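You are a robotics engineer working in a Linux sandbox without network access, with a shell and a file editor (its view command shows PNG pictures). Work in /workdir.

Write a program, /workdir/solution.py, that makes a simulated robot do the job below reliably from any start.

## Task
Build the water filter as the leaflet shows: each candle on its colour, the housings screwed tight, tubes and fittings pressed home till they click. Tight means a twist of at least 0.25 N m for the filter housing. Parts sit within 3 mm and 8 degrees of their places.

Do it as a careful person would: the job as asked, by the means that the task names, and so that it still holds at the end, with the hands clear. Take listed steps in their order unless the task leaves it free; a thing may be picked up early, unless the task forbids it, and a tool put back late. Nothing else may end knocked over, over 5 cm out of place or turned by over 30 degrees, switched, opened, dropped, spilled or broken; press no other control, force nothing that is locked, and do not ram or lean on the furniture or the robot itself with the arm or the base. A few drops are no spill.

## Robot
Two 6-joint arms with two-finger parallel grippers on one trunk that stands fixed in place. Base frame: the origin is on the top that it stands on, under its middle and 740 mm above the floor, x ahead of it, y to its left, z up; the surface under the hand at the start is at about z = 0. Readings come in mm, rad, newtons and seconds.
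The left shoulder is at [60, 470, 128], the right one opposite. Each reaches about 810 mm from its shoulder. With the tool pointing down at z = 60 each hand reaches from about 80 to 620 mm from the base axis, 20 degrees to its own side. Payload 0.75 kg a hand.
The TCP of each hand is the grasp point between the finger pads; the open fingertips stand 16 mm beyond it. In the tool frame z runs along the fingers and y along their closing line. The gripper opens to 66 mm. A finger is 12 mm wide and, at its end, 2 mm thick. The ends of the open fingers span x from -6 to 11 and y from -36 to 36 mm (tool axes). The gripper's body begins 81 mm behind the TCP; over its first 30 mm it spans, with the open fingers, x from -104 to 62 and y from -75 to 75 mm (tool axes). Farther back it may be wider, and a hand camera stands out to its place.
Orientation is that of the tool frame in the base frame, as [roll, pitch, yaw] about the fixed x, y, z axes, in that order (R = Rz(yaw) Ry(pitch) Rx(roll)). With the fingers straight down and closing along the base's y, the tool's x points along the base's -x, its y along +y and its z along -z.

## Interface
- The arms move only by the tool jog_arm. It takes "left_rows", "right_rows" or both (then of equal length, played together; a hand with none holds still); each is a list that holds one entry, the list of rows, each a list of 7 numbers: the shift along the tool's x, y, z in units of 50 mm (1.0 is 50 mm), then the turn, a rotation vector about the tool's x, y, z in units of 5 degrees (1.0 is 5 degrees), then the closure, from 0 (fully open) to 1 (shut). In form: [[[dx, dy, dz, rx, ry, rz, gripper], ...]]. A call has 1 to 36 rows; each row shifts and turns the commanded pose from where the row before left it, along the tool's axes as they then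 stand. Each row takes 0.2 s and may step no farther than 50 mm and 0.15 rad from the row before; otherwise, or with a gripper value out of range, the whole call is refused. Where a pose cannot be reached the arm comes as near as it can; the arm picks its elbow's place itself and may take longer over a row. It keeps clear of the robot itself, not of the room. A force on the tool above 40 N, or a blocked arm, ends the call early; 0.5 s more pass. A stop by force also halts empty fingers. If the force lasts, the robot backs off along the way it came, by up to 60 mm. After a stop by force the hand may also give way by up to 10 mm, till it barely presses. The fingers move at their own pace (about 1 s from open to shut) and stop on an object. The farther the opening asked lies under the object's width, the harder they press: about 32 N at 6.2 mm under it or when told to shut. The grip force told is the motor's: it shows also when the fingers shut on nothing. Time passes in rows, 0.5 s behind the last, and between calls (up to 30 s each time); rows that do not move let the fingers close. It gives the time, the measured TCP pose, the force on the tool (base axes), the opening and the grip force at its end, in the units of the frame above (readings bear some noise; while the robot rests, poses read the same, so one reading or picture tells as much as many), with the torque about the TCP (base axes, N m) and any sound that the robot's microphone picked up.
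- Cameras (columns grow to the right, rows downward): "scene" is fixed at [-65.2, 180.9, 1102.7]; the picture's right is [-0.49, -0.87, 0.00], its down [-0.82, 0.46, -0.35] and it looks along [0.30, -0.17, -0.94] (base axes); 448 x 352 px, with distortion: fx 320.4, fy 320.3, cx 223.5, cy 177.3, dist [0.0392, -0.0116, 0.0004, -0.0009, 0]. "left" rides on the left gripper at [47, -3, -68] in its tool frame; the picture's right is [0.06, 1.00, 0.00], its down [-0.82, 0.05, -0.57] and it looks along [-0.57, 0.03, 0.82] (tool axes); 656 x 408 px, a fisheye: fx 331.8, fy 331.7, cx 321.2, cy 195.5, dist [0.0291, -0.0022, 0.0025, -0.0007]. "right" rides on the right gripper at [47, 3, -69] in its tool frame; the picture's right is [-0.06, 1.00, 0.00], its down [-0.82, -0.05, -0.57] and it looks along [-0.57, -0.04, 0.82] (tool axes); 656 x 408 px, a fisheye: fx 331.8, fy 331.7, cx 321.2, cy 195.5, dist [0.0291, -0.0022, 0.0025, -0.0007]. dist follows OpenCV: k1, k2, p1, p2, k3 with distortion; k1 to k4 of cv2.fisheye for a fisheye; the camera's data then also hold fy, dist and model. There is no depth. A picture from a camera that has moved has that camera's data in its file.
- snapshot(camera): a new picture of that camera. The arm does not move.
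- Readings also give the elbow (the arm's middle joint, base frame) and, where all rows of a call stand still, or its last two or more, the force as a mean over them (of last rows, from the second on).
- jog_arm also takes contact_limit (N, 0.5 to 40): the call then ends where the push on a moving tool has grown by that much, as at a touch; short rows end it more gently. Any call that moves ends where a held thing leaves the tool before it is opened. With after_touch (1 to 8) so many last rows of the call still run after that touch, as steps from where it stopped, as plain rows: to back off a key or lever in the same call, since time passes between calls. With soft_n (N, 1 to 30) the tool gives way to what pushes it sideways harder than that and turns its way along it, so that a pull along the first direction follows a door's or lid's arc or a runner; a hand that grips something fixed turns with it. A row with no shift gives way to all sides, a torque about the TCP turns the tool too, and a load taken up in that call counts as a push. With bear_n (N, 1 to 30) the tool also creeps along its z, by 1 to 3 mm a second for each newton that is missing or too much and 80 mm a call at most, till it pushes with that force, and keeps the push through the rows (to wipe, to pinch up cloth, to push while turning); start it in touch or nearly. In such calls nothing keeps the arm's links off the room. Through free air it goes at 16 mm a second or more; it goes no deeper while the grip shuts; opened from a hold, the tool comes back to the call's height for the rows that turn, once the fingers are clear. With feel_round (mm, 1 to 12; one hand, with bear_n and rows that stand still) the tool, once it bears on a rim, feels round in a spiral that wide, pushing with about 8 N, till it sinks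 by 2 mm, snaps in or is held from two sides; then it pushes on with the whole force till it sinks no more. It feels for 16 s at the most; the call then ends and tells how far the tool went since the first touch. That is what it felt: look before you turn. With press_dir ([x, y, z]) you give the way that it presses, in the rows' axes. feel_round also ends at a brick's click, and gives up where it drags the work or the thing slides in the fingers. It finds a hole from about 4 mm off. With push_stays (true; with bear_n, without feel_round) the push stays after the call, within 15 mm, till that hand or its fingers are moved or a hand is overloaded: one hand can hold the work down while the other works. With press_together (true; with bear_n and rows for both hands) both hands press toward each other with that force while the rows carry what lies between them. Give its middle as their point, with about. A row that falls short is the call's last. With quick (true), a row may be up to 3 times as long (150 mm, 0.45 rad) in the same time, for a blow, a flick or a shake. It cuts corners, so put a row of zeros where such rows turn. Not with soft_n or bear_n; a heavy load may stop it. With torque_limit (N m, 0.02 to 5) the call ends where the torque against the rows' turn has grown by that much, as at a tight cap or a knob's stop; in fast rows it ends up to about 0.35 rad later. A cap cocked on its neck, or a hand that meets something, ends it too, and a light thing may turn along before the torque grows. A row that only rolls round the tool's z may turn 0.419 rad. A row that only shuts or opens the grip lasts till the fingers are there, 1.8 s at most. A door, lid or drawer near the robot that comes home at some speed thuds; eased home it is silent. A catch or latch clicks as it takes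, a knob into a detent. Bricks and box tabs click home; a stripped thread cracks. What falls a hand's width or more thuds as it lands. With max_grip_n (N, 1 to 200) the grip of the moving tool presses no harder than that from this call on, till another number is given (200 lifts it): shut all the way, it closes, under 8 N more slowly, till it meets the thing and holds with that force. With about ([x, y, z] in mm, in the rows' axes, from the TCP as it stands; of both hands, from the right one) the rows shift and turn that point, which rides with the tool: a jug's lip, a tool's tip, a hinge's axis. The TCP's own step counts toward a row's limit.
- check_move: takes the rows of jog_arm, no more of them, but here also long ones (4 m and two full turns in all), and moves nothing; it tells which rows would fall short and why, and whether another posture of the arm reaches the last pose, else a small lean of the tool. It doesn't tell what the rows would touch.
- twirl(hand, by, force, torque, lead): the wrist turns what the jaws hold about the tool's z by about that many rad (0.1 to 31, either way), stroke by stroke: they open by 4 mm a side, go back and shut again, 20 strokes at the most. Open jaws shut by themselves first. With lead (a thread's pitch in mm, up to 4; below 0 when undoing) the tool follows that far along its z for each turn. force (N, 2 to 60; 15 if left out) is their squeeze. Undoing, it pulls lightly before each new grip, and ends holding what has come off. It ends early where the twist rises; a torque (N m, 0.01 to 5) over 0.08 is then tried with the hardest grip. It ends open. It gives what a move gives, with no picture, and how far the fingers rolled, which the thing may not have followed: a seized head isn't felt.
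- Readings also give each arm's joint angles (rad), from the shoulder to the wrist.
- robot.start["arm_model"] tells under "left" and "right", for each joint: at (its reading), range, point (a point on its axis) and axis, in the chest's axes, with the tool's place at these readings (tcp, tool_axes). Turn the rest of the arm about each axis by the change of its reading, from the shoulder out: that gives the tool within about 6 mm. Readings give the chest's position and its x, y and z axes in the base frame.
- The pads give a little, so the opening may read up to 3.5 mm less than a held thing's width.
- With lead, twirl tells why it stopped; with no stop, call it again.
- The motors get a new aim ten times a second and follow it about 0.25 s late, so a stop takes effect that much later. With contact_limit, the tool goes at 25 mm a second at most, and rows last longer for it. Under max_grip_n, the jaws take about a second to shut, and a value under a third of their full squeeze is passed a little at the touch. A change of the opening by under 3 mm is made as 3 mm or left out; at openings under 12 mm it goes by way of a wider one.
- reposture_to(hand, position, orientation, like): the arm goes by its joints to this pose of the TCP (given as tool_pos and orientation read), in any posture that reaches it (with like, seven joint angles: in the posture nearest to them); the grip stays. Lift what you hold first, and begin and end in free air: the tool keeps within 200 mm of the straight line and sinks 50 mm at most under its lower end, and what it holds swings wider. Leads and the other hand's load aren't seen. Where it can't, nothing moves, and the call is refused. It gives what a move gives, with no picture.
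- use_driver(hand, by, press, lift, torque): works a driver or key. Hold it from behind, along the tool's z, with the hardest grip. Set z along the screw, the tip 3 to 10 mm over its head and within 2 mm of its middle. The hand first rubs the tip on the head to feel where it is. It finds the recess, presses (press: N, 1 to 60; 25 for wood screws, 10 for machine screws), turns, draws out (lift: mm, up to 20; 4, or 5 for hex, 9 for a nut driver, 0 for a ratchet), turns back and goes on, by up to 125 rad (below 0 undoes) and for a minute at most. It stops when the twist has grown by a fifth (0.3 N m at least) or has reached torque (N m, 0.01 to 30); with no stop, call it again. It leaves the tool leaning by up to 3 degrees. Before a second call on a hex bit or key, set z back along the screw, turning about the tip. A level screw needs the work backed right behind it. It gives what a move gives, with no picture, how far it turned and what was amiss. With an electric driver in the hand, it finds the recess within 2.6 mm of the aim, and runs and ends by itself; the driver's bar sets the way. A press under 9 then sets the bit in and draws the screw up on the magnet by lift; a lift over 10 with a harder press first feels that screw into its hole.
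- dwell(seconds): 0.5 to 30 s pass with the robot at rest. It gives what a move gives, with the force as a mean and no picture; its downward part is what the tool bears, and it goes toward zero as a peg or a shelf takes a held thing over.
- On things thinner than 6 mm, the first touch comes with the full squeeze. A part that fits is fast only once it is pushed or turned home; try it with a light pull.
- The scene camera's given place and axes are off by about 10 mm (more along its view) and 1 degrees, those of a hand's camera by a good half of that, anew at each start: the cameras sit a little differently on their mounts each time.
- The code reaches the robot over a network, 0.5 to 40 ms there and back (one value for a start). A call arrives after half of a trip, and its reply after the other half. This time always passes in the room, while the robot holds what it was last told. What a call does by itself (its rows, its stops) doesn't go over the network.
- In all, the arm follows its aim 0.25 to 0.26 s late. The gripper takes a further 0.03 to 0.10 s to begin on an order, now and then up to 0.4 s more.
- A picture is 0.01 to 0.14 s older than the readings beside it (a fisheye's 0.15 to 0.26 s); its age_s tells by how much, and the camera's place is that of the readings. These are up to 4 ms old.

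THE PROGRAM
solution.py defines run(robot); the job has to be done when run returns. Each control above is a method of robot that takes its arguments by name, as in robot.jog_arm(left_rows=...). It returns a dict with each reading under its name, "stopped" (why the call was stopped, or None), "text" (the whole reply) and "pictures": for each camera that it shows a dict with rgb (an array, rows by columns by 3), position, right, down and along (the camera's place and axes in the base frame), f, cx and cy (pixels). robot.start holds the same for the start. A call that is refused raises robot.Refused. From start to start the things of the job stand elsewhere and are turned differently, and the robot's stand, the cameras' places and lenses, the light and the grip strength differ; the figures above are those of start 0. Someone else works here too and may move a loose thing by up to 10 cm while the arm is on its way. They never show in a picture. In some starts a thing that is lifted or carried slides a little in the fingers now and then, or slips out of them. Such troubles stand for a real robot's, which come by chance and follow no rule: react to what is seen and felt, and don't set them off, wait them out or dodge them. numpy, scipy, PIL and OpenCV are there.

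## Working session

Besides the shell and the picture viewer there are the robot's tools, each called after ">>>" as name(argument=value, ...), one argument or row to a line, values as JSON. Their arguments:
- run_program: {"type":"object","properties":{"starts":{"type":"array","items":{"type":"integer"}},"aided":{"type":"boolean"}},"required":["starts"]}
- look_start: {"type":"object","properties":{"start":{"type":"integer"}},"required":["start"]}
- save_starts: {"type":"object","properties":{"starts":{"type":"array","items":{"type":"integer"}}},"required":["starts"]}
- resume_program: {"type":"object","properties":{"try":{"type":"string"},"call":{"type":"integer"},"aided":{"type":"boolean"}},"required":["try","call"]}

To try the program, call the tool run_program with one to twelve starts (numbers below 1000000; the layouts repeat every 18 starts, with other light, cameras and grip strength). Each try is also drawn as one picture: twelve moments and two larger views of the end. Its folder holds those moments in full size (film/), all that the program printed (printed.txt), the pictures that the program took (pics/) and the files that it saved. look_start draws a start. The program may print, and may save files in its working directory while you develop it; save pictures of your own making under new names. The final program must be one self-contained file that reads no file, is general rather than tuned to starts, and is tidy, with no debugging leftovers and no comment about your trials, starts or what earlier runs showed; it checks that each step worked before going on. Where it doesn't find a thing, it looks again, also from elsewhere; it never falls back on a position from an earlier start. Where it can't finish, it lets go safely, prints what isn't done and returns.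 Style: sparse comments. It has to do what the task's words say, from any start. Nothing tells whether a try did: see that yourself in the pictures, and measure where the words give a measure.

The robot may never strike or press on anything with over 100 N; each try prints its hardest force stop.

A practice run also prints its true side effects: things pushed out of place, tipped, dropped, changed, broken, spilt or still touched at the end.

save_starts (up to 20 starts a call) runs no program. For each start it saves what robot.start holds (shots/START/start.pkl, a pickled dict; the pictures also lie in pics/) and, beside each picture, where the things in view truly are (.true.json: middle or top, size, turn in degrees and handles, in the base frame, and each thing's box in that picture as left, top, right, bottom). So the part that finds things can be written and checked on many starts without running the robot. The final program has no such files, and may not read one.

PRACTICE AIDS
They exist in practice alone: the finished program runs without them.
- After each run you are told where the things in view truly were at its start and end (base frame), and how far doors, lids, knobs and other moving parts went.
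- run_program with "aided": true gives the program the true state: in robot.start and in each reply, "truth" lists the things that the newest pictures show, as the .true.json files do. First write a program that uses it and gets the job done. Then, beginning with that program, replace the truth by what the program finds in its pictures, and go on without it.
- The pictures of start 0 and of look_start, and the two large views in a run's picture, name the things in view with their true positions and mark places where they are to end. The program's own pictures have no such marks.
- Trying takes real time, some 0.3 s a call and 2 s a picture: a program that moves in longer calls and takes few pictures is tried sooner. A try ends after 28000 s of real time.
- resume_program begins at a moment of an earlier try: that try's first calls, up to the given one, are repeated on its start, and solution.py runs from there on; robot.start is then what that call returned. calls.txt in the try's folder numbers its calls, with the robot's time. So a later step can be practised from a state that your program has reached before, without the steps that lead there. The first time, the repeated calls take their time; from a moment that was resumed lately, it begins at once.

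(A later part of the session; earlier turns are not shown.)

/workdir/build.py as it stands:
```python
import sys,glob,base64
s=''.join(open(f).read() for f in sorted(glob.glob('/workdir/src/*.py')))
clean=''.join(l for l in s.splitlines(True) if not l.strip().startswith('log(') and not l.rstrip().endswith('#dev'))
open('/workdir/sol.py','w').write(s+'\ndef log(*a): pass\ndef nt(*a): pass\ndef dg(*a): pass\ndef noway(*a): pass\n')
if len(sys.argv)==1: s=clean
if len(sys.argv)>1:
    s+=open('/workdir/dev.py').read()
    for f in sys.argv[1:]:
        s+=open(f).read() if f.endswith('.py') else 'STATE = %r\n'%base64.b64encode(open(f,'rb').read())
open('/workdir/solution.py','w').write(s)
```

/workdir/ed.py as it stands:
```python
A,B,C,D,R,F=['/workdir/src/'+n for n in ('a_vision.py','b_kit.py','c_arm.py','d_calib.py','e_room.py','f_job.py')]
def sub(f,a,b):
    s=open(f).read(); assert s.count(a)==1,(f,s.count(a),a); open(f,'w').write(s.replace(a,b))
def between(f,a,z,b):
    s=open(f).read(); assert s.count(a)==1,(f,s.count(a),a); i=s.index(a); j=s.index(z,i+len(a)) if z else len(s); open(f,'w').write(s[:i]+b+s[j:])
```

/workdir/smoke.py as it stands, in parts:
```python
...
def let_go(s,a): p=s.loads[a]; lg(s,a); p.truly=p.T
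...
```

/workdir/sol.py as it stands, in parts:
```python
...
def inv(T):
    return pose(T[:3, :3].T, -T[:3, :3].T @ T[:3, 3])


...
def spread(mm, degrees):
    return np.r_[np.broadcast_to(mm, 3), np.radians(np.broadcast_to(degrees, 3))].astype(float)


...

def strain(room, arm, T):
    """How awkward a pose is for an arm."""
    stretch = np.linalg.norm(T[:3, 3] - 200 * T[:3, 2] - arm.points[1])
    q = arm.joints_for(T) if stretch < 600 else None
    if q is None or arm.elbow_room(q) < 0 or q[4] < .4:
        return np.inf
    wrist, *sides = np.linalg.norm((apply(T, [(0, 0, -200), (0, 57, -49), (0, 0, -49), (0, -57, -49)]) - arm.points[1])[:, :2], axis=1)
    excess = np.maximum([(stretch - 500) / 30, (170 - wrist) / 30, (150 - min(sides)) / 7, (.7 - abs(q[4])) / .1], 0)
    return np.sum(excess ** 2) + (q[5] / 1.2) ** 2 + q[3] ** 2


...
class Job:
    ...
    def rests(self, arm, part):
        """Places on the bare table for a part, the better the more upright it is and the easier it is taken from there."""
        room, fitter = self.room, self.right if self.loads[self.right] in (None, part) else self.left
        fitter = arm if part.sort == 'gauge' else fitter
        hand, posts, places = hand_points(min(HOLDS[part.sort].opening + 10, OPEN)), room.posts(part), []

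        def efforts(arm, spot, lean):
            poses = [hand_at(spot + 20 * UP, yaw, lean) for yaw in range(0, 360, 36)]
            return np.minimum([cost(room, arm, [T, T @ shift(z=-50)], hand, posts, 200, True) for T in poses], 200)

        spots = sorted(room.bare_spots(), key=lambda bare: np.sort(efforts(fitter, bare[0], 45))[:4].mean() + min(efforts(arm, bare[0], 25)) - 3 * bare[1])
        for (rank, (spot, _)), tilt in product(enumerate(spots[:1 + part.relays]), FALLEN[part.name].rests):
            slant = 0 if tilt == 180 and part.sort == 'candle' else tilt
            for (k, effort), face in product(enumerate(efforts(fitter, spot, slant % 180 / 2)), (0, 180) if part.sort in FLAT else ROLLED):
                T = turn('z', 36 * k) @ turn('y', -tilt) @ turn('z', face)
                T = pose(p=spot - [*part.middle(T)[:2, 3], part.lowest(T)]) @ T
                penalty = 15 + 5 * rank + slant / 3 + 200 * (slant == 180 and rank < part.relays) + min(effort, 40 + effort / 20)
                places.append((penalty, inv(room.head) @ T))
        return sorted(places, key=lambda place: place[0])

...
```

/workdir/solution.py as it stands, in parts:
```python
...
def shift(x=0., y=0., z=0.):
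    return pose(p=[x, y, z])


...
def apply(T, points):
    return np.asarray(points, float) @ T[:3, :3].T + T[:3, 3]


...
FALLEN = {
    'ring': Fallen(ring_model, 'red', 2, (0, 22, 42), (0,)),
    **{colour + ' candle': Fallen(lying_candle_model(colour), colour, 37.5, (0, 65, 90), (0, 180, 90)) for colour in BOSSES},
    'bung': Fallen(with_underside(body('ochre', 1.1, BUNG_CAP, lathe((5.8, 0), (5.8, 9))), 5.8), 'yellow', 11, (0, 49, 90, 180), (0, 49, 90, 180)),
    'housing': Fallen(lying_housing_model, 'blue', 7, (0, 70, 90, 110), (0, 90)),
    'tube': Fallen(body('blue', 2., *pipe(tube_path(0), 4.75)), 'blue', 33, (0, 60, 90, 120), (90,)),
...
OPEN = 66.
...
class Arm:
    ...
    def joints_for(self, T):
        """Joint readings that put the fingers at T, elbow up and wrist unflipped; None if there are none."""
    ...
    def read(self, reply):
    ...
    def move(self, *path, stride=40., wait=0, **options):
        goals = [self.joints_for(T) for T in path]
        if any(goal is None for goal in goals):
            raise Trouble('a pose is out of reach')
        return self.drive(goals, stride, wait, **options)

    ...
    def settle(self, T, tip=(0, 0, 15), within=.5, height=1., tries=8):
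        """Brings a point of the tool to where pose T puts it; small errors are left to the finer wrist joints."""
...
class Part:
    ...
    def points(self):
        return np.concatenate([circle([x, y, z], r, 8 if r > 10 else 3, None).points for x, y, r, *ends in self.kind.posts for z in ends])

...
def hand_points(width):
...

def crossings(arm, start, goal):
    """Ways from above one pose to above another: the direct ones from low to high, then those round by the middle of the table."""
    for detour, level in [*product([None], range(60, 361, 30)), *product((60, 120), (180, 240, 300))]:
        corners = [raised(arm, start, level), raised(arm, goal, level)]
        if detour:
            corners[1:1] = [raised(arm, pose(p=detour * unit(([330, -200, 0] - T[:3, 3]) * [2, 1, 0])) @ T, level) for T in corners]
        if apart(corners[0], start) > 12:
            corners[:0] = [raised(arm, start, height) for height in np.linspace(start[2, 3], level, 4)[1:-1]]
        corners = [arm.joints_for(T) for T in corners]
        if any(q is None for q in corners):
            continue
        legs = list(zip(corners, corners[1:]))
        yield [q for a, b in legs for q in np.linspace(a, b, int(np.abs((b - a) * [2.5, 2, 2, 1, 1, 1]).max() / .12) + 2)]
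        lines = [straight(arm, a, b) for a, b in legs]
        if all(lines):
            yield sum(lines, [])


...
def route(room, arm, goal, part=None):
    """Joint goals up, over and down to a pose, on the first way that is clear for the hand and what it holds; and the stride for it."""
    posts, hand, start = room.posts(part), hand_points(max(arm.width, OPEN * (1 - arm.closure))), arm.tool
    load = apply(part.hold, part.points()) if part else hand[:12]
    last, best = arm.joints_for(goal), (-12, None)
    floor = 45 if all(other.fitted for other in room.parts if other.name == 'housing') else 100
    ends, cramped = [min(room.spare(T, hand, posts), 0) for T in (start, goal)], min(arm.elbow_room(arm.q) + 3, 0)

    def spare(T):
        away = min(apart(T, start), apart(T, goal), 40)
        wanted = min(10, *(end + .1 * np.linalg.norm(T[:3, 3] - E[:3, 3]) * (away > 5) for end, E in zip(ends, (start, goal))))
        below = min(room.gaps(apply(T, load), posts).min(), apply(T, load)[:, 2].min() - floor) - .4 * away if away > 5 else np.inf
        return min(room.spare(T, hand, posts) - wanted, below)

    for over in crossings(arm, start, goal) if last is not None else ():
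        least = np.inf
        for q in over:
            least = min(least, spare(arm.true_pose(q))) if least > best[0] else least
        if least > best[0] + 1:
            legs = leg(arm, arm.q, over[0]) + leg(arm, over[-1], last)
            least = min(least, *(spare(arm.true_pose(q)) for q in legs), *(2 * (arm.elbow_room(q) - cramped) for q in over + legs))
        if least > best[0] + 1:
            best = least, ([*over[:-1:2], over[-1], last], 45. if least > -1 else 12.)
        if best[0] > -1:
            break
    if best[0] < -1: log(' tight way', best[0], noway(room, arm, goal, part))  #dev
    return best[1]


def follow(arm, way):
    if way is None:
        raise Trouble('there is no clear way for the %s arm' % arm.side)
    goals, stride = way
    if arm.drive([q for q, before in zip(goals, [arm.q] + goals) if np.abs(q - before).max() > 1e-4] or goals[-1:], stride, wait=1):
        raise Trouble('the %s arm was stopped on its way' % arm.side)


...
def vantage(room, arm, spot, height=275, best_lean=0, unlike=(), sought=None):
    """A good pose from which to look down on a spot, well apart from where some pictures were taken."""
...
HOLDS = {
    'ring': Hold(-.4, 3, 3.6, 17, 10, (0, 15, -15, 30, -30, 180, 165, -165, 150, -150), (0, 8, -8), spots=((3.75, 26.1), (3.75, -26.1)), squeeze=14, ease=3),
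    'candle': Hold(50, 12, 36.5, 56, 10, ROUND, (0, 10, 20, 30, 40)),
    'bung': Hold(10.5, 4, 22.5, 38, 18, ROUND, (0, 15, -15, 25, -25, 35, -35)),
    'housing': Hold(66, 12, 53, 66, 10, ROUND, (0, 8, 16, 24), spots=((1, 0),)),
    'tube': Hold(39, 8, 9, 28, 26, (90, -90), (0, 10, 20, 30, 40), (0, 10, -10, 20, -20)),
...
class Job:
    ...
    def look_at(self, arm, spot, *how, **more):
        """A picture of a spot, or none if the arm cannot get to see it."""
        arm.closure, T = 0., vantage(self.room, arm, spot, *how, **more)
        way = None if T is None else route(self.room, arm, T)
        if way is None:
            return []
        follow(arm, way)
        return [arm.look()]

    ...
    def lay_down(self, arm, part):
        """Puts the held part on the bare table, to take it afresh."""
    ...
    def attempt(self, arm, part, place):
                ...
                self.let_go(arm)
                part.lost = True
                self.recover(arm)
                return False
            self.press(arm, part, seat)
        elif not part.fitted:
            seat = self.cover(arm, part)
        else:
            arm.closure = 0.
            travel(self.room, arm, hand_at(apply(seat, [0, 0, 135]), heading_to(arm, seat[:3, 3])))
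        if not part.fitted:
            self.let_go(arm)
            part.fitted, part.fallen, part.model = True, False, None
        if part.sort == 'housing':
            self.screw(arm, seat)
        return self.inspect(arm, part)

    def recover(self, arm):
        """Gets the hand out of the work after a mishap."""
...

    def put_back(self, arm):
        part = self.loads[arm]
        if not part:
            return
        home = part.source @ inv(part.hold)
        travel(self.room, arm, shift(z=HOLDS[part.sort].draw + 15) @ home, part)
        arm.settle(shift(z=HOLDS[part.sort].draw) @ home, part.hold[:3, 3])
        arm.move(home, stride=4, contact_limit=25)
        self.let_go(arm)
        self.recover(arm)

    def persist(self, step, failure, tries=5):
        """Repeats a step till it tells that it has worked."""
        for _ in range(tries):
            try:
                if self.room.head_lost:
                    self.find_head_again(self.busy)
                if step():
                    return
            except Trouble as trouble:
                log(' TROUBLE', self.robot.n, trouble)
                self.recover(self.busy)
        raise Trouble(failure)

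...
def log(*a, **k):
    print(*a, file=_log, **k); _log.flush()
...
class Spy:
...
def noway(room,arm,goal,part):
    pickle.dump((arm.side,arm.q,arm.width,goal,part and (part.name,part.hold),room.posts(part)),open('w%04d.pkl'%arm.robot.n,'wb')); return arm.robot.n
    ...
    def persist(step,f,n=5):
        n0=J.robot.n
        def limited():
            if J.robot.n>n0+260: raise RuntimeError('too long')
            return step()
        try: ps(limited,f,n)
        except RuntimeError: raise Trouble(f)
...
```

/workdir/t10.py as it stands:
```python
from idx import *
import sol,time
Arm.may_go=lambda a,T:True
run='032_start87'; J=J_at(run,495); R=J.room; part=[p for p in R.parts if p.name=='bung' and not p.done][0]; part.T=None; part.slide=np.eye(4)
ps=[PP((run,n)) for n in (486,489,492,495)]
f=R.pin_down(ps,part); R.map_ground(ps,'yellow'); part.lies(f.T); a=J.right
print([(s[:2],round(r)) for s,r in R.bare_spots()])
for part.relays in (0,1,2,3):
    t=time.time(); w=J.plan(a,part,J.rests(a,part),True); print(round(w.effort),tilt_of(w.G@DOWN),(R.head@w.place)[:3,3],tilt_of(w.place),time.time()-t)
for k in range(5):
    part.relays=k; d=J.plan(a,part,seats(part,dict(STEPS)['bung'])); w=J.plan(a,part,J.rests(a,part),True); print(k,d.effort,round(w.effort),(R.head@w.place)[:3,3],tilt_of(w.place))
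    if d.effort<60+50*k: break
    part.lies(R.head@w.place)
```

```bash
cd /workdir && python3 - <<'E'
from ed import *
sub(F,"""            slant = 0 if tilt == 180 and part.sort == 'candle' else tilt
""","""            slant = 0 if tilt == 180 and part.sort == 'candle' else tilt
            idle = (slant == 180) * (200 if rank < part.relays else 40 * part.relays)
""")
sub(F,"""penalty = 15 + 5 * rank + slant / 3 + 200 * (slant == 180 and rank < part.relays) + min(effort, 40 + effort / 20)
                places.append((penalty, inv(room.head) @ T))""","places.append((15 + 5 * rank + slant / 3 + idle + min(effort, 40 + effort / 20), inv(room.head) @ T))")
E
python3 build.py exp.py; OMP_NUM_THREADS=1 python3 t10.py | tail -n +6; sed -n '/===== ring 61/,/===== ring 2/p' runs/032_start85/log.txt | grep -E "AFTER|plan|TROUBLE" | cut -c1-150;  sed -n '/===== knob/,$p' runs/032_start85/log.txt | grep -v press | cut -c1-150; sed -n '/===== housing 390/,/STATE/p' runs/032_start95/log.txt | grep -v -E "turn|tight" | cut -c1-150
```

```text
0 inf 94 [152.  60.  17.] 180.0
1 inf 190 [152. 140.  17.] 179.99999914622634
2 inf 127 [162.68  60.    12.  ] 90.0
3 inf 69 [149.51 -28.33   4.15] 49.000000000000014
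4 14.365667680538586 27 [152.  60.   0.] 0.0
 plan right 2 lean 0 from [ 0.  0. -1.] to [ 0.  0. -1.] 3.6
 AFTER ring 93 [ -0.22   0.96   9.32 -17.55   6.09  -0.29] 85 100 TRUE [287.0, -87.0] z[29.0, 53.0] tilt 19 yaw -54.0 
 AFTER ring 109 [ -0.37  -0.06   8.87 -11.21  -6.79  -0.15] 92 98 TRUE [287.0, -88.0] z[30.0, 52.0] tilt 13 yaw -54.0 
 AFTER ring 127 [ -0.03   0.27   8.84 -10.76   9.6   -0.01] 92 98 TRUE [287.0, -87.0] z[29.0, 53.0] tilt 15 yaw -53.0 
 AFTER ring 147 [ -0.37   0.01   8.45 -10.4   -4.52  -0.09] 88 98 TRUE [287.0, -88.0] z[30.0, 51.0] tilt 12 yaw -54.0 
 AFTER ring 168 [ 0.33 -0.22  7.99  9.66 13.06 -0.09] 71 80 TRUE [289.0, -88.0] z[28.0, 53.0] tilt 17 yaw -59.0 
 AFTER ring 183 [-0.33  0.01  8.18 11.38  0.67  0.14] 88 94 TRUE [288.0, -88.0] z[31.0, 50.0] tilt 12 yaw -59.0 
 AFTER ring 197 [-0.2  -0.12  8.56  5.65 11.84  0.01] 89 98 TRUE [288.0, -88.0] z[31.0, 50.0] tilt 13 yaw -57.0 
 AFTER ring 217 [-0.83  0.33  0.32  0.55  0.33  0.  ] 50 71 TRUE [287.0, -88.0] z[30.0, 34.0] tilt 0 yaw -57.0 
===== knob 1010 1302.5
 plan right 4 lean 25 from [-0.13 -0.4  -0.91] to [ 0.42 -0.02 -0.91] 26
 track 1016 [0. 0. 0. 0. 0. 0.] 0 98
 TROUBLE 1016 the knob is not where it was
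 plan right 3 lean 0 from [-0. -0. -1.] to [ 0.  0. -1.] 26
 track 1025 [ 2.21  0.71 -0.2  -0.01 -0.01 11.38] 62 62
 track 1028 [-0.73 -0.3  -0.56  0.01 -0.01 -0.38] 46 71
 at [-0.24 -0.16  0.48 -0.13  0.03  0.05] [ 0.5 -0.3  3.4]
 width 25.8 32.8
 hand 1035 [-0.64 -0.07 -0.35  0.    1.13  0.03] 38 40
 spare 3.6
 head [-0.09  0.76 -0.51 -0.09 -0.05 -0.64] 78 131
 over 1037 [ 0.46 -0.19 14.68 -0.02  0.17 -0.04] 
 in [ 1.94  0.09 12.44 -0.18 -0.54  0.1 ] [-2.1 -6.5 24.1]
   #1039 t=1348 jog_arm stopped in row 5 (right hand): it sank and bears again, or is held from two sides ['the right tool went since the first touch:
 felt [ 0.45  0.01  6.88  0.16 -1.09  0.55] [-0.9 -1.8 -1.4]
 hand 1041 [ 0.08  0.12 -0.18 -0.    0.76  0.02] 39 39
 seen [ 0.21  0.13  7.04  0.16 -0.33  0.53] 
 hand 1045 [ 0.14  0.08 -0.23  0.01  0.41  0.  ] 36 39
 spare 4.8
 head [-1.12  1.02 -0.02  0.03 -0.05 -0.14] 78 131
 over 1049 [-0.14  0.32 13.18 -0.09 -0.13 -0.03] 
 in [-0.01  0.42  7.63  0.37 -0.01  0.16] [0.7 2.2 4.4]
 in [-0.03  0.68  6.53  0.06 -0.19 -0.  ] [ 0.4 -2.1 15.7]
   #1052 t=1374 jog_arm  ['the right tool went since the first touch: [-0.6, -1.0, -3.9]']
 felt [-0.49  0.39  2.59  2.12 -1.03  0.93] [-1.2  1.1 13.7]
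 hand 1054 [-0.18 -0.04 -0.34 -0.    0.44  0.04] 39 39
 seen [-0.42  0.34  2.83  2.12 -0.59  0.91] 
   #1057 t=1377 jog_arm  ['heard: snap']
 AFTER snap 1060 
STATE 1061
END 1066 1389.2
===== housing 390 442.7
 plan right 1 lean 8 from [ 0.12  0.08 -0.99] to [ 0.1   0.1  -0.99] 53
 track 396 [ 0.07  1.07 -0.47  0.09 -0.02 -0.  ] 98 123
 track 399 [ 0.41  0.48 -0.77  0.01 -0.08 -0.  ] 96 126
 at [ 0.34 -0.2  -0.42 -0.1   0.26 -0.09] [-6.8 -2.1  0.5]
 width 53.8 33.0
 hand 410 [-1.41 -0.33  0.53  0.21  1.23 -0.03] 80 110
 spare 6.4
 head [ 0.2  -0.51 -0.   -0.02 -0.01  0.11] 43 47
 hand 417 [ 1.74  0.32 -0.99 -0.02 -1.48 -0.02] 83 103
 spare 6.0
 head [-0.3  -1.21  1.23  0.11  0.    0.33] 41 55
 over 424 [-0.2  -0.37 13.13 -0.43 -0.37 -0.11] [-0.4  0.4 -5.2]
 in [ 2.04  3.39 13.41  0.81 -0.56  0.31] [0.7 2.8 3.1]
 TROUBLE 425 the housing does not get down to its thread
 hand 431 [-0.56 -0.33  0.44  0.16  0.17  0.02] 81 106
 spare 6.4
 head [ 0.22 -0.75  0.07  0.    0.   -0.02] 43 48
 hand 437 [ 0.63  0.35 -0.48 -0.08 -0.17  0.01] 85 102
 spare 6.0
 head [-0.52 -1.22  1.29  0.1   0.01  0.25] 41 55
 over 445 [ 0.56  0.91 14.92  0.08 -0.81  0.08] [ 6.6 11.6  1. ]
 in [ 0.14 -2.23 11.12 -0.03 -0.4  -0.02] [0.8 1.9 2.2]
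   #500 t=606 jog_arm stopped in row 8 (right hand): the torque grew by the amount asked []
 head [-1.03  0.42  0.08 -0.01 -0.02  0.36] 72 83
 AFTER housing 513 [-0.34  0.63 -2.57 -0.66 -0.21 -0.36] 80 106 TRUE [316.0, -60.0] z[34.0, 134.0] tilt 0 yaw -75.0 
STATE 514
```

```bash
cd /workdir && sed -n '1,87p;134,177p;228,399p' src/a_vision.py; cat src/d_calib.py
```

```text
"""Builds the three-stage water filter in the order of its leaflet."""
from collections import namedtuple
from copy import copy
from functools import partial
from itertools import product

import cv2
import numpy as np
from scipy.optimize import least_squares
from scipy.spatial.transform import Rotation

UP = np.array([0., 0., 1.])


class Trouble(Exception):
    pass


# ---------------------------------------------------------------- geometry

def pose(R=None, p=None):
    T = np.eye(4)
    if R is not None:
        T[:3, :3] = R
    if p is not None:
        T[:3, 3] = p
    return T


def shift(x=0., y=0., z=0.):
    return pose(p=[x, y, z])


def rot(v):
    return cv2.Rodrigues(np.asarray(v, float))[0]


def turn(axis, degrees):
    return pose(rot(np.eye(3)['xyz'.index(axis)] * np.radians(degrees)))


def inv(T):
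    return pose(T[:3, :3].T, -T[:3, :3].T @ T[:3, 3])


def rotvec(R):
    return Rotation.from_matrix(R).as_rotvec()


def from_vec(x):
    return pose(rot(x[3:]), x[:3])


def to_vec(T):
    return np.r_[T[:3, 3], rotvec(T[:3, :3])]


def apply(T, points):
    return np.asarray(points, float) @ T[:3, :3].T + T[:3, 3]


def unit(v):
    return v / (np.linalg.norm(v, axis=-1, keepdims=True) + 1e-12)


def yaw_of(T):
    return np.degrees(np.arctan2(T[1, 0] - T[0, 1], T[0, 0] + T[1, 1]))


def tilt_of(T):
    return np.degrees(np.arccos(np.clip(T[2, 2], -1, 1)))


def upright(p, yaw=0.):
    return pose(p=p) @ turn('z', yaw)


def spread(mm, degrees):
    return np.r_[np.broadcast_to(mm, 3), np.radians(np.broadcast_to(degrees, 3))].astype(float)


def ramp(x, a, b):
    return np.clip((x - a) / (b - a), 0, 1)


# ---------------------------------------------------------------- pictures

    return Edge(centre + radius * out, np.cross(UP, out), -out if hole else out, inner, outer)


def keep(edge, chosen):
    return Edge(*(field[chosen] for field in edge[:3]), *edge[3:])


def facing(edge, eye):
    return (edge.outward * unit(eye - edge.points)).sum(1)


def far(edge, eye, limit=.05):
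    return keep(edge, facing(edge, eye) < limit)


def near(edge, eye, limit=.05):
    return keep(edge, facing(edge, eye) > limit)


def seam(radius, z, way, eye, inner):
    """The near half of a line round a cylinder, at which its colour ends on the way up or down."""
    edge = near(circle([0, 0, z], radius, 48, inner), eye, .2)
    return edge._replace(outward=0 * edge.outward + way * UP)


def flanks(path, radius, eye, inner, outer=None):
    """The two outlines of a round bar that runs along path."""
    path = np.asarray(path, float)
    along = unit(np.gradient(path, axis=0))
    sight = eye - path
    across = sight - (sight * along).sum(1)[:, None] * along
    k = np.minimum(radius / np.linalg.norm(across, axis=1), 1)[:, None]
    clear = (np.linalg.norm(across, axis=1) > .25 * np.linalg.norm(sight, axis=1)) & (k[:, 0] < .95)
    edges = []
    for side in (-1, 1):
        out = k * unit(across) + side * np.sqrt(1 - k * k) * unit(np.cross(along, across))
        edges.append(keep(Edge(path + radius * out, along, out, inner, outer), clear))
    return edges


def post(z0, z1, n, x=0., y=0.):
    return np.c_[np.full(n, x), np.full(n, y), np.linspace(z0, z1, n)]


def placed(model, T):
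    back, R = inv(T), T[:3, :3].T
    return lambda eye: [Edge(apply(T, e.points), e.tangents @ R, e.outward @ R, *e[3:]) for e in model(apply(back, eye))]


def finger_model(width):
    def model(eye):
        edges = []
        for s in (-1, 1):
            y = width / 2
            front, back = np.array([8.66, s * (y - .24), 14.76]), np.array([-1.18, s * (y - .24), 14.76])
            root, rim, ridge = np.array([-21.17, s * (y + 5.36), -40]), front + [0, s * 1.97, 0], [15.54, s * (y + 17), -20]
            edges += [line(.85 * front + .15 * back, .15 * front + .85 * back, [0, -s, 1], 12, 'dark'),
                      line(.95 * back + .05 * root, root, [-1, -s, 0], 30, 'dark'),
                      line(.95 * rim + .05 * np.array(ridge), ridge, [1, s, 1], 30, 'dark')]
        return edges
    return model


def in_sight(eye, points, posts):
    x, y, radius, z0, z1 = (np.array(posts) - [*eye[:2], 0, eye[2], eye[2]]).T
    dx, dy, dz = (points - eye + 1e-9).T[..., None]
    t0, t1 = np.sort([z0 / dz, z1 / dz], 0).clip(0, 1)
    t = np.clip((dx * x + dy * y) / (dx * dx + dy * dy), t0, t1)
    return ((t1 <= t0) | (np.hypot(t * dx - x, t * dy - y) > radius)).all(1)


class Picture:
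    """A hand camera's picture, with the camera's place in the room and in the tool."""

    def __init__(self, data, tool, mount, width, cast=None):
        self.data, self.tool, self.mount, self.width = data, tool, mount, width
        rgb = data['rgb'].astype(np.float32)
        smooth = cv2.GaussianBlur(rgb, (0, 0), 1.5)
        low = smooth.min(2)
        white = np.median(smooth[low >= np.percentile(low, 96)], 0)
        self.cast = np.clip(white / white[1], [.86, 1, .84], [1.16, 1, 1.1]) if cast is None else cast
        self.img = cv2.GaussianBlur(rgb / np.float32(self.cast * np.clip(white[1], 165, 240)), (0, 0), .7)
        self.free = np.ones(low.shape, np.uint8)
        self.free[:4], self.free[-4:], self.free[:, :4], self.free[:, -4:] = 0, 0, 0, 0
        self.screens = []

    @property
    def camera(self):
        return self.tool @ self.mount

    def behind(self, posts):
        """The same picture, without what these posts hide."""
        picture = copy(self)
        picture.screens = posts
        return picture

    def mask_fingers(self):
        for s in (-1, 1):
            y = self.width / 2
            corners = np.array([(9.5, y - 1, 15.3), (-1.8, y - 1, 15.3), (-34, y + 8, -75), (-34, y + 90, -75), (30, y + 60, -68),
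                                (24, y + 45, -38), (19, y + 21, -24), (9.5, y + 2.3, 15.3)]) * [1, s, 1]
            outline = np.concatenate([np.linspace(a, b, 12) for a, b in zip(corners, np.roll(corners, -1, 0))])
            cv2.fillPoly(self.free, [self.project(apply(inv(self.mount), outline)).round().astype(np.int32)], 0)

    def project(self, P):
        d = self.data
        r = np.hypot(P[..., 0], P[..., 1]) + 1e-9
        angle = np.arctan2(r, P[..., 2])
        k = angle * np.polyval([*d['dist'][::-1], 1], np.minimum(angle, 1.6) ** 2) / r
        return np.stack([d['f'] * P[..., 0] * k + d['cx'], d['fy'] * P[..., 1] * k + d['cy']], -1)

    def on_level(self, uv, z):
        """Where the sight lines through these pixels meet the level z."""
        d = self.data
        xy = (np.asarray(uv, float) - [d['cx'], d['cy']]) / [d['f'], d['fy']]
        angle = bent = np.linalg.norm(xy, axis=-1, keepdims=True) + 1e-9
        for _ in range(6):
            angle = bent / np.polyval([*d['dist'][::-1], 1], angle ** 2)
        C = self.camera
        ray = np.concatenate([np.sin(angle) * xy / bent, np.cos(angle)], -1) @ C[:3, :3].T
        return C[:3, 3] + ray * (z - C[2, 3]) / np.minimum(ray[..., 2:], -1e-3)

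    def sample(self, uv):
        grid = uv.reshape(len(uv), -1, 2).astype(np.float32)
        return cv2.remap(self.img, grid, None, cv2.INTER_CUBIC, borderMode=cv2.BORDER_REPLICATE).reshape(*uv.shape[:-1], 3)

    def shows(self, Pc):
        """Which points, given in the camera's frame, are neither masked nor behind a known post."""
        uv = self.project(Pc)
        h, w = self.free.shape
        ok = (self.free[np.clip(uv[:, 1], 0, h - 1).astype(int), np.clip(uv[:, 0], 0, w - 1).astype(int)] > 0) & (Pc[:, 2] > 15)
        return ok & in_sight(self.camera[:3, 3], apply(self.camera, Pc), self.screens) if len(self.screens) else ok

    def blobs(self, name, least=25, level=0.):
        """The pixels of each patch of a material that could lie at a level."""
        mask = ((tint(self.img, name) > .5) & (self.free > 0)).astype(np.uint8)
        if len(self.screens):
            mask[mask > 0] = self.shows(apply(inv(self.camera), self.on_level(np.argwhere(mask)[:, ::-1], level)))
        count, labels, stats, _ = cv2.connectedComponentsWithStats(mask)
        return [np.argwhere(labels == i)[:, ::-1] for i in range(1, count) if stats[i, 4] >= least]

    def plan_view(self, z):
        """The picture as seen from above on the level z, 2 mm a pixel: colours, validity and each pixel's place."""
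        C = self.camera
        span = 2 * np.arange(-int(.75 * (C[2, 3] - z)) - 20, int(.75 * (C[2, 3] - z)) + 21)
        spots = np.stack([*np.meshgrid(C[0, 3] + span, C[1, 3] + span), np.full((len(span),) * 2, z)], -1)
        local = apply(inv(C), spots)
        return self.sample(self.project(local)), self.shows(local.reshape(-1, 3)).reshape(len(span), -1), spots

    def trace(self, T, edge, reach):
        """Looks across an edge, placed by T in the camera's frame, for where it really is."""
        edge = keep(edge, self.shows(apply(T, edge.points)))
        if not len(edge.points):
            return np.zeros((0, 3)), np.zeros((0, 2)), np.zeros((0, 2)), 0
        uv = self.project(apply(T, edge.points))
        along = unit(self.project(apply(T, edge.points + .3 * edge.tangents)) - uv)
        normal = along[:, ::-1] * [-1, 1]
        outward = self.project(apply(T, edge.points + .3 * edge.outward)) - uv
        normal *= np.where((normal * outward).sum(1) < 0, -1, 1)[:, None]
        gap = 4
        steps = np.arange(-int(2 * reach) - gap - 1, int(2 * reach) + gap + 2) * .5
        grid = uv[:, None] + steps[None, :, None] * normal[:, None]
        colours = sum(self.sample(grid + k * along[:, None]) for k in (-1, 0, 1)) / 3
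        slope = np.linalg.norm(colours[:, 2:] - colours[:, :-2], axis=2)[:, gap - 1:1 - gap]
        inside = tint(colours, edge.inner)
        match = inside[:, :-2 * gap] * tint(colours, edge.outer)[:, 2 * gap:]
        if edge.inner:
            match = match * (1 - .7 * inside[:, 2 * gap:])
        steps = steps[gap:-gap]
        peak = (slope[:, 1:-1] >= slope[:, 2:]) & (slope[:, 1:-1] > slope[:, :-2])
        score = peak * match[:, 1:-1] * np.sqrt(slope[:, 1:-1]) * (1 - .4 * (steps[1:-1] / reach) ** 2)
        i, j = np.arange(len(uv)), score.argmax(1) + 1
        before, top, after = slope[i, j - 1], slope[i, j], slope[i, j + 1]
        offset = steps[j] + .25 * (before - after) / np.minimum(before - 2 * top + after, -1e-6)
        ok = (score[i, j - 1] > 0) & (match[i, j] > .2) & (top * np.minimum(1.5 * match[i, j], 1) ** 2 > .025)
        return edge.points[ok], (uv + offset[:, None] * normal)[ok], normal[ok], len(uv)


def fit(views, T0, sigma, reaches=(12, 6, 3, 2), start=None):
    """Fits a pose near T0 to the edges of views: (picture, camera pose, model) each."""
    x = np.zeros(6) if start is None else to_vec(inv(T0) @ start)
    for reach in reaches:
        found, tried = [], 0
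        for picture, camera, model in views:
            T = inv(camera) @ T0 @ from_vec(x)
            traces = [picture.trace(T, edge, reach) for edge in model(inv(T)[:3, 3])]
            found.append((picture, inv(camera) @ T0, *(np.concatenate([t[k] for t in traces]) for k in range(3))))
            tried += sum(t[3] for t in traces)

        def misses(x):
            D = from_vec(x)
            return np.concatenate([((p.project(apply(T @ D, P)) - uv) * n).sum(1) for p, T, P, uv, n in found])

        for scale in (reach / 2, reach / 3, reach / 4, reach / 4):
            r = misses(x)
            J = np.array([(misses(x + 1e-5 * e) - r) * 1e5 for e in np.eye(6)]).T
            w = 1 / (1 + (r / scale) ** 2) / max(1., reach / 4) ** 2
            x = x - np.linalg.solve(J.T @ (J * w[:, None]) + np.diag(sigma ** -2.), J.T @ (w * r) + x / sigma ** 2)
    depths = np.concatenate([apply(T @ from_vec(x), P)[:, 2] for _, T, P, _, _ in found])
    return Fit(T0 @ from_vec(x), int((np.abs(misses(x)) < np.clip(140 / depths, 1, 1.6)).sum()), tried)


def best_fit(views, T0, sigma, reaches, nudges, enough=.7):
    """The same, begun again from nudged poses for as long as too few of the edges are found."""
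    best = fit(views, T0, sigma, reaches)
    for nudge in nudges:
        if best.hits > enough * best.tried:
            break
        found = fit(views, T0 @ nudge, sigma, reaches)
        if found.hits > 1.1 * best.hits + 2:
            best = found
    return best


def around(distance, n=6):
    return [pose(p=p) for p in circle([0, 0, 0], distance, n, None).points]


# ---------------------------------------------------------------- calibration

def find_head(picture):
    """The filter head, from its green and its cream seat."""
    spots = {colour: [picture.on_level(b.mean(0), DISC) for b in picture.blobs(colour, 120)] for colour in ('green', 'cream')}
    best = Fit(None, 0, 0)
    for green in spots['green']:
        for cream in spots['cream']:
            way = cream - green
            if abs(np.linalg.norm(way) - 180) < 25:
                guess = upright((green + cream) / 2 * [1, 1, 0], np.degrees(np.arctan2(-way[0], way[1])))
                found = fit([(picture, picture.camera, head_model)], guess, spread(20, 6), (20, 12, 6, 3, 2))
                if found.hits > best.hits:
                    best = found
    return best


def fit_mount(arm, pictures):
    """Where the camera really sits, from the outlines of the fingers."""
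    views = [(p, np.eye(4), finger_model(p.width)) for p in pictures]
    given = inv(arm.mount)
    best = max((fit(views, given, spread(8, .5), (24, 12, 6, 3, 2), start=nudge @ given) for nudge in [np.eye(4), *around(6, 4)]),
               key=lambda found: found.hits)
    if best.hits < .45 * best.tried:
        raise Trouble('the fingers are not seen clearly')
    arm.mount = inv(best.T)


def fit_joints(arm, sightings, head, head_known):
    """Joint offsets that make all sightings of the head agree; returns the head's pose."""
    loose, tight = spread(50, 10), spread(2, .5)
    sure = np.r_[np.radians([1 if head_known else .01, .6, .6, 2, 2, 3]), (2, 2, 3) if head_known else (.01, .01, 3)]

    def misses(x):
        arm.offsets, arm.base = x[:6], x[6:9]
        T = upright([*x[9:11], 0], x[11]) if not head_known else head
        out = [to_vec(inv(arm.true_pose(q) @ arm.mount) @ T @ inv(seen)) / spread(.5, .15) for q, seen in sightings]
        return np.r_[np.ravel(out), x[:9] / sure]

    x = least_squares(misses, np.r_[arm.offsets, arm.base, head[:2, 3], yaw_of(head)], loss='soft_l1', x_scale=[.01] * 6 + [1] * 6).x
    arm.offsets, arm.base = x[:6], x[6:9]
    return head if head_known else upright([*x[9:11], 0], x[11])


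SURVEYS = {
    'right': [((-25, -10, 200), 0, 0, 0), ((-70, -60, 150), 0, 20, 0), ((-10, -110, 160), 80, 0, 0), ((-10, 20, 150), 55, 25, 0),
              ((-30, 80, 160), -50, 0, 0), ((-50, 0, 160), 0, -10, -20)],
    'left': [((-20, 200, 230), -80, 10, 0), ((-50, 130, 205), -70, 28, 0), ((-70, 150, 205), -20, 10, -20), ((-10, 170, 205), -120, 10, 0),
             ((-10, 190, 205), -85, 0, 0)],
}


def calibrate(arm, head=None):
    """Looks at the head and the fingers from several sides to learn the camera's mount and the joints' offsets."""
    known = head is not None
    if not known:
        for spot in ((280, -170, 240), (280, -260, 240), (260, -80, 240), (210, -170, 260), (350, -170, 240)):
            arm.move(hand_at(spot), wait=1)
            found = find_head(arm.look(masked=False))
            if found.hits > 150:
                head = upright(found.T[:3, 3] * [1, 1, 0], yaw_of(found.T))
                break
        else:
            raise Trouble('the filter head is not found')
    pictures = []
    for k, (spot, *angles) in enumerate(SURVEYS[arm.side]):
        T = head @ hand_at(spot, *angles)
        while arm.joints_for(T) is None and np.linalg.norm(T[:3, 3] - arm.points[1]) > 400:
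            T = pose(p=10 * unit((arm.points[1] - T[:3, 3]) * [1, 1, 0])) @ T
        arm.closure = (0., .45, 0., .3, 0., .15)[k]
        arm.move(T, wait=2)
        pictures.append(arm.look(masked=False))
    arm.cast = np.median([picture.cast for picture in pictures], 0)
    fit_mount(arm, pictures)
    for picture in pictures:
        picture.mount = arm.mount
        picture.mask_fingers()
    for _ in range(2):
        sightings = []
        for picture in pictures:
            picture.tool = arm.true_pose(picture.q)
            view = [(picture, picture.camera, head_model)]
            found = fit(view, head, spread(20, 6), (20, 12, 6, 3, 2))
            if found.hits < .6 * found.tried:
                found = max(found, find_head(picture), key=lambda f: f.hits)
            if found.hits > max(110, .5 * found.tried):
                sightings.append((picture.q, inv(picture.camera) @ found.T))
                head = fit_joints(arm, sightings, head, known)
        if len(sightings) == len(pictures):
            break
    if len(sightings) < 3:
        raise Trouble('the %s arm could not be calibrated' % arm.side)
    return head
```

```bash
cd /workdir && python3 - <<'E'
from ed import *
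sub(A,"from copy import copy\n","from contextlib import suppress\nfrom copy import copy\n")
sub(F,"""            except Trouble as trouble:
                log(' TROUBLE', self.robot.n, trouble)
                self.recover(self.busy)
""","""            except (Trouble, self.robot.Refused):
                log(' TROUBLE', self.robot.n, sys.exc_info()[1])
                with suppress(Trouble):
                    self.recover(self.busy)
""")
sub(F,"""        arm.closure, T = 0., vantage(self.room, arm, spot, *how, **more)
        way = None if T is None else route(self.room, arm, T)
""","""        arm.closure = 0.
        way = route(self.room, arm, vantage(self.room, arm, spot, *how, **more))
""")
sub(R,"""    posts, hand, start = room.posts(part), hand_points(max(arm.width, OPEN * (1 - arm.closure))), arm.tool
    load = apply(part.hold, part.points()) if part else hand[:12]
    last, best = arm.joints_for(goal), (-12, None)
""","""    last, best = None if goal is None else arm.joints_for(goal), (-12, None)
    if last is None:
        return None
    posts, hand, start = room.posts(part), hand_points(max(arm.width, OPEN * (1 - arm.closure))), arm.tool
    load = apply(part.hold, part.points()) if part else hand[:12]
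""")
sub(R,"crossings(arm, start, goal) if last is not None else ():","crossings(arm, start, goal):")
between(F,"    def put_back(self, arm):","    def persist(","""    def put_back(self, arm):
        \"\"\"Returns a held part to where it was taken from, or else lays it on the table.\"\"\"
        part = self.loads[arm]
        if not part:
            return
        home, draw = part.source @ inv(part.hold), HOLDS[part.sort].draw
        way = route(self.room, arm, shift(z=draw + 15) @ home, part)
        if part.name in FALLEN and (part.fallen or way is None or arm.joints_for(home) is None):
            return self.lay_down(arm, part)
        follow(arm, way)
        arm.settle(shift(z=draw) @ home, part.hold[:3, 3])
        arm.move(home, stride=4, contact_limit=25)
        self.let_go(arm)
        self.recover(arm)

""")
s=open('build.py').read().replace("def noway(*a): pass\\n","def noway(*a): pass\\nimport sys\\n"); open('build.py','w').write(s)
E
python3 build.py; python3 -m pyflakes solution.py; python3 - <<'E'
import ast,builtins,re
s=open('/workdir/solution.py').read(); t=ast.parse(s)
names={n.id for n in ast.walk(t) if isinstance(n,ast.Name) and isinstance(n.ctx,ast.Load)}|{n.attr for n in ast.walk(t) if isinstance(n,ast.Attribute) and isinstance(n.ctx,ast.Load)}
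defs={n.name for n in ast.walk(t) if isinstance(n,(ast.FunctionDef,ast.ClassDef))}|{n.id for n in ast.walk(t) if isinstance(n,ast.Name) and isinstance(n.ctx,ast.Store)}|{a.arg for a in ast.walk(t) if isinstance(a,ast.arg)}|{(a.asname or a.name) for n in ast.walk(t) if isinstance(n,(ast.Import,ast.ImportFrom)) for a in n.names}|{n.attr for n in ast.walk(t) if isinstance(n,ast.Attribute) and isinstance(n.ctx,ast.Store)}
print('unused',defs-names); print('undefined',{n.id for n in ast.walk(t) if isinstance(n,ast.Name)}-defs-set(dir(builtins)))
for f in ast.walk(t):
    if isinstance(f,ast.FunctionDef):
        L={n.id for n in ast.walk(f) if isinstance(n,ast.Name) and isinstance(n.ctx,ast.Load)}; S={n.id for n in ast.walk(f) if isinstance(n,ast.Name) and isinstance(n.ctx,ast.Store)}|{a.arg for a in f.args.args}
        if S-L-{'_','self'}: print(f.name,S-L-{'_','self'})
print(len(s.splitlines()),'lines; >140:',sum(len(l)>140 for l in s.splitlines()),'>150:',sum(len(l)>150 for l in s.splitlines()),[k for k in re.findall(r"^    '(\w+)': \((?:\(|None)",s,re.M) if s.count("'%s'"%k)<2])
E
OMP_NUM_THREADS=1 timeout 500 python3 smoke.py 7 .1 12 .4 2>&1 | tail -3 | cut -c1-1500
```

```text
unused {'_', '__init__', 'tight'}
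undefined {'trouble'}
fit_joints {'loose', 'tight'}
strain {'room'}
model {'eye'}
2107 lines; >140: 14 >150: 3 []
===== tube 0 |  plan right 6 |  TROUBLE 15 the tube has missed its socket |  TROUBLE 26 the tube has missed its socket |  plan right 30 |  TROUBLE 44 drop |  plan right 3 |  TROUBLE 66 the tube has missed its socket |  TROUBLE 77 the tube has missed its socket |  plan right 30 |  TROUBLE 96 the head is not where it was |  TROUBLE 108 the tube has missed its socket |  plan right 21 | ===== tube 136 |  plan right 3 |  TROUBLE 151 the tube has missed its socket |  TROUBLE 154 drop |  plan right 3 |  plan right 2 | ===== gauge 204 |  plan left 3 |  TROUBLE 214 the head is not where it was |  TROUBLE 217 drop |  plan right 4 |  TROUBLE 225 the gauge is not where it was |  plan right 4 |  TROUBLE 241 the head is not where it was |  plan left 7 |  plan right 7 |  TROUBLE 268 the spout is not where it was |  TROUBLE 273 the spout cannot be reached |  TROUBLE 274 the spout cannot be reached |  TROUBLE 275 the spout cannot be reached |  TROUBLE 276 the spout cannot be reached | Stopped: the spout cannot be taken. Not fitted: elbow, spout, knob.
Counter({'see_hold': 35, 'track': 24, 'see_head': 16, 'confirm': 6, 'find_head_again': 3, 'inspect': 2})
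python3.13: No module named pyflakes
```

```bash
cd /workdir && python3 - <<'E'
from ed import *
sub(D,"    loose, tight = spread(50, 10), spread(2, .5)\n","")
s=open(R).read().replace("strain(room, arm,","strain(arm,"); open(R,'w').write(s)
E
python3 build.py; cat smoke.py; awk 'length>140 {print FILENAME": "FNR": "$0}' src/*.py | grep -v "log("
```

```text
import sys,random,collections
from off import *
import sol
random.seed(int(sys.argv[1])); BAD=float(sys.argv[2])
J=job('runs/024_start8/s0061.pkl'); R=J.room; calls=collections.Counter()
class Pic:
    n=0; camera=np.eye(4)
    def behind(s,p): return s
def jog(a,rows,**o):
    T=a.chain(a.q)[0]; J.robot.n+=1
    for r in rows:
        assert np.linalg.norm(r[:3])<=1 and (np.linalg.norm(r[3:6])*5<=8.6 or abs(r[5])*5<24) and 0<=r[6]<=1,r
        T=T@from_vec(np.array(r[:6])*spread(50,5))
    q=a.solve(T,getattr(a,'want',a.q)); a.q=a.want=q
    p=J.loads[a]; a.width=max(66*(1-rows[-1][6]),(p.width if not getattr(p,'gone',0) else 0) if p else 53 if sys._getframe(2).f_code.co_name=='screw' else 0)
    a.force=np.zeros(3); a.torque=np.array([0,0,random.random()]); a.reply={'stopped':'x' if 'torque_limit' in o and random.random()<.5 else None,a.side+'_finger_force':0}
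    if sys._getframe(1).f_code.co_name=='bear' and random.random()<.15: a.heard+='snap'
    return a.reply
dr=Arm.drive
def drive(a,goals,*x,**k): a.want=goals[-1]; a.slack=0*a.slack; return dr(a,goals,*x,**k)
sol.PLAY=0*sol.PLAY
Arm.jog=jog; Arm.drive=drive; Arm.look=lambda a:Pic(); Arm.may_go=lambda a,T:True
def refine(p,m,T,*a,**k):
    f=sys._getframe(1).f_code.co_name; calls[f]+=1; m(np.array([60.,20,150]))
    if f=='inspect' and random.random()<.4: T=T@shift(z=5)@turn('x',10)
    return Fit(T,10 if random.random()<BAD else 100,120)
sol.refine=refine; R.update=lambda p:[q for q in R.parts if random.random()>BAD]
sol.log=lambda *a: print(*a,end=' | ') if 'TROUBLE' in a[0] or '===' in a[0] else None
for a in (J.right,J.left): a.q=a.joints_for(hand_at([280,np.sign(a.points[0,1])*400,260])); a.heard=''
J.prepare=lambda:None; J.robot.Refused=KeyboardInterrupt; sol.Job=lambda r:J
for name,place in STEPS[:int(sys.argv[3])]:
    p=next(p for p in R.parts if p.name==name and not p.done); p.done=p.fitted=True; p.place=place; p.T=R.head@place
del sol.STEPS[:int(sys.argv[3])]

tv=sol.travel; dropped=set()
def travel(room,arm,goal,part=None):
    try: tv(room,arm,goal,part)
    except Trouble:
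        pickle.dump((arm.side,arm.q,goal,room.parts.index(part) if part else None,[{k:v for k,v in vars(p).items() if k not in('kind','model')} for p in room.parts],arm.width),open('noway%s.pkl'%sys.argv[1],'wb')); raise
    if part and part.name in FALLEN and part not in dropped and random.random()<float(sys.argv[4]):
        dropped.add(part); part.gone=1; T=upright([random.uniform(150,230),random.uniform(-250,60),0],random.uniform(0,360))@turn('y',random.choice(FALLEN[part.name].tilts))
        part.truly=shift(z=-part.lowest(T))@T; raise Trouble('drop')
sol.travel=travel
lg=Job.let_go
def let_go(s,a): p=s.loads[a]; lg(s,a); p.truly=p.T
Job.let_go=let_go
def sf(p,part): part.gone=0; return [Fit(getattr(part,'truly',part.T),100,120)]
R.sight_fallen=sf; R.pin_down=lambda ps,part: sf(0,part)[0]; R.map_ground=lambda *a:None; R.ground[:]=0; R.ground.flat[R.on_plate(CELLS.reshape(-1,3))]=30; R.ground[CELLS[...,0]>360]=22
sol.log=lambda *a: print(*[round(v) if isinstance(v,float) and v<1e9 else v for v in a[:3]],end=' | ') if a[0] in(' TROUBLE','=====',' relay?',' plan') else None
sol.dg=dg; sol.run(J.robot); print(calls)
src/b_kit.py: 45: ELBOW = [lathe((8.3, 20.9), (8.3, 33)), lathe(*bend(0, 33.8, 8.6, -30, 80, 10)[:, 1:], n=40), apply(BARREL, lathe((7.8, 0), (7.8, 18.6), (7, 22)))]
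src/b_kit.py: 116:     **{colour + ' candle': Kind(1, candle_model(colour), shift(), ('white', 75, disc(18.5, 5.9)), [(0, 0, 18.5, 0, 75)]) for colour in BOSSES},
src/b_kit.py: 160:     'bung': Fallen(with_underside(body('ochre', 1.1, BUNG_CAP, lathe((5.8, 0), (5.8, 9))), 5.8), 'yellow', 11, (0, 49, 90, 180), (0, 49, 90, 180)),
src/e_room.py: 156:         sightings = [s for k, s in enumerate(sightings) if all(apart(s[2], t[2]) > (44 if s[1] == t[1] == 'tube' else 24) for t in sightings[:k])]
src/e_room.py: 292:     way = [arm.joints_for(pose(arm.true_pose(q)[:3, :3], p)) for q, p in zip(np.linspace(first, last, steps), np.linspace(A[:3, 3], B[:3, 3], steps))]
src/f_job.py: 11:     'ring': Hold(-.4, 3, 3.6, 17, 10, (0, 15, -15, 30, -30, 180, 165, -165, 150, -150), (0, 8, -8), spots=((3.75, 26.1), (3.75, -26.1)), squeeze=14, ease=3),
src/f_job.py: 52:     *((colour + ' candle' if sort == 'candle' else sort, 0, y) for sort in ('ring', 'candle', 'bung', 'housing') for colour, y in BOSSES.items()),
src/f_job.py: 53:     ('tube', NEAR_ROW, -45), ('tube', NEAR_ROW, 45), ('gauge', NEAR_ROW, 120), ('elbow', 0, 147.9), ('spout', 0, -147.9), ('knob', NEAR_ROW, -120)]]
src/f_job.py: 197:         known = [other.T[:2, 3] for other in [part] + self.room.parts if other.sort == part.sort and other.T is not None and not other.fitted]
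src/f_job.py: 220:             spots = [spot for spot in (T @ shift(z=fallen.middle) for T in guesses) if sum(apart(spot, other) < 25 for other in doubted) < 2]
src/f_job.py: 300:         spots = sorted(room.bare_spots(), key=lambda bare: np.sort(efforts(fitter, bare[0], 45))[:4].mean() + min(efforts(arm, bare[0], 25)) - 3 * bare[1])
src/f_job.py: 368:         found = refine(picture, room.assembly, room.head, spread((3, 3, 1), (.15, .15, .5)), (14, 8, 5, 3, 2), around(5) + around(12, 8), .5)
src/f_job.py: 463:             if height < (-9 if part.sort == 'spout' else -3.5) or ('snap' in arm.heard and force >= 20 if clicks else force >= 24 and height < .8):
src/f_job.py: 559:         found = refine(picture.behind(screens), part.kind.model, head @ part.place, spread(3, 4), nudges=[shift(z=6), shift(z=12), *around(4)], enough=.5)
```

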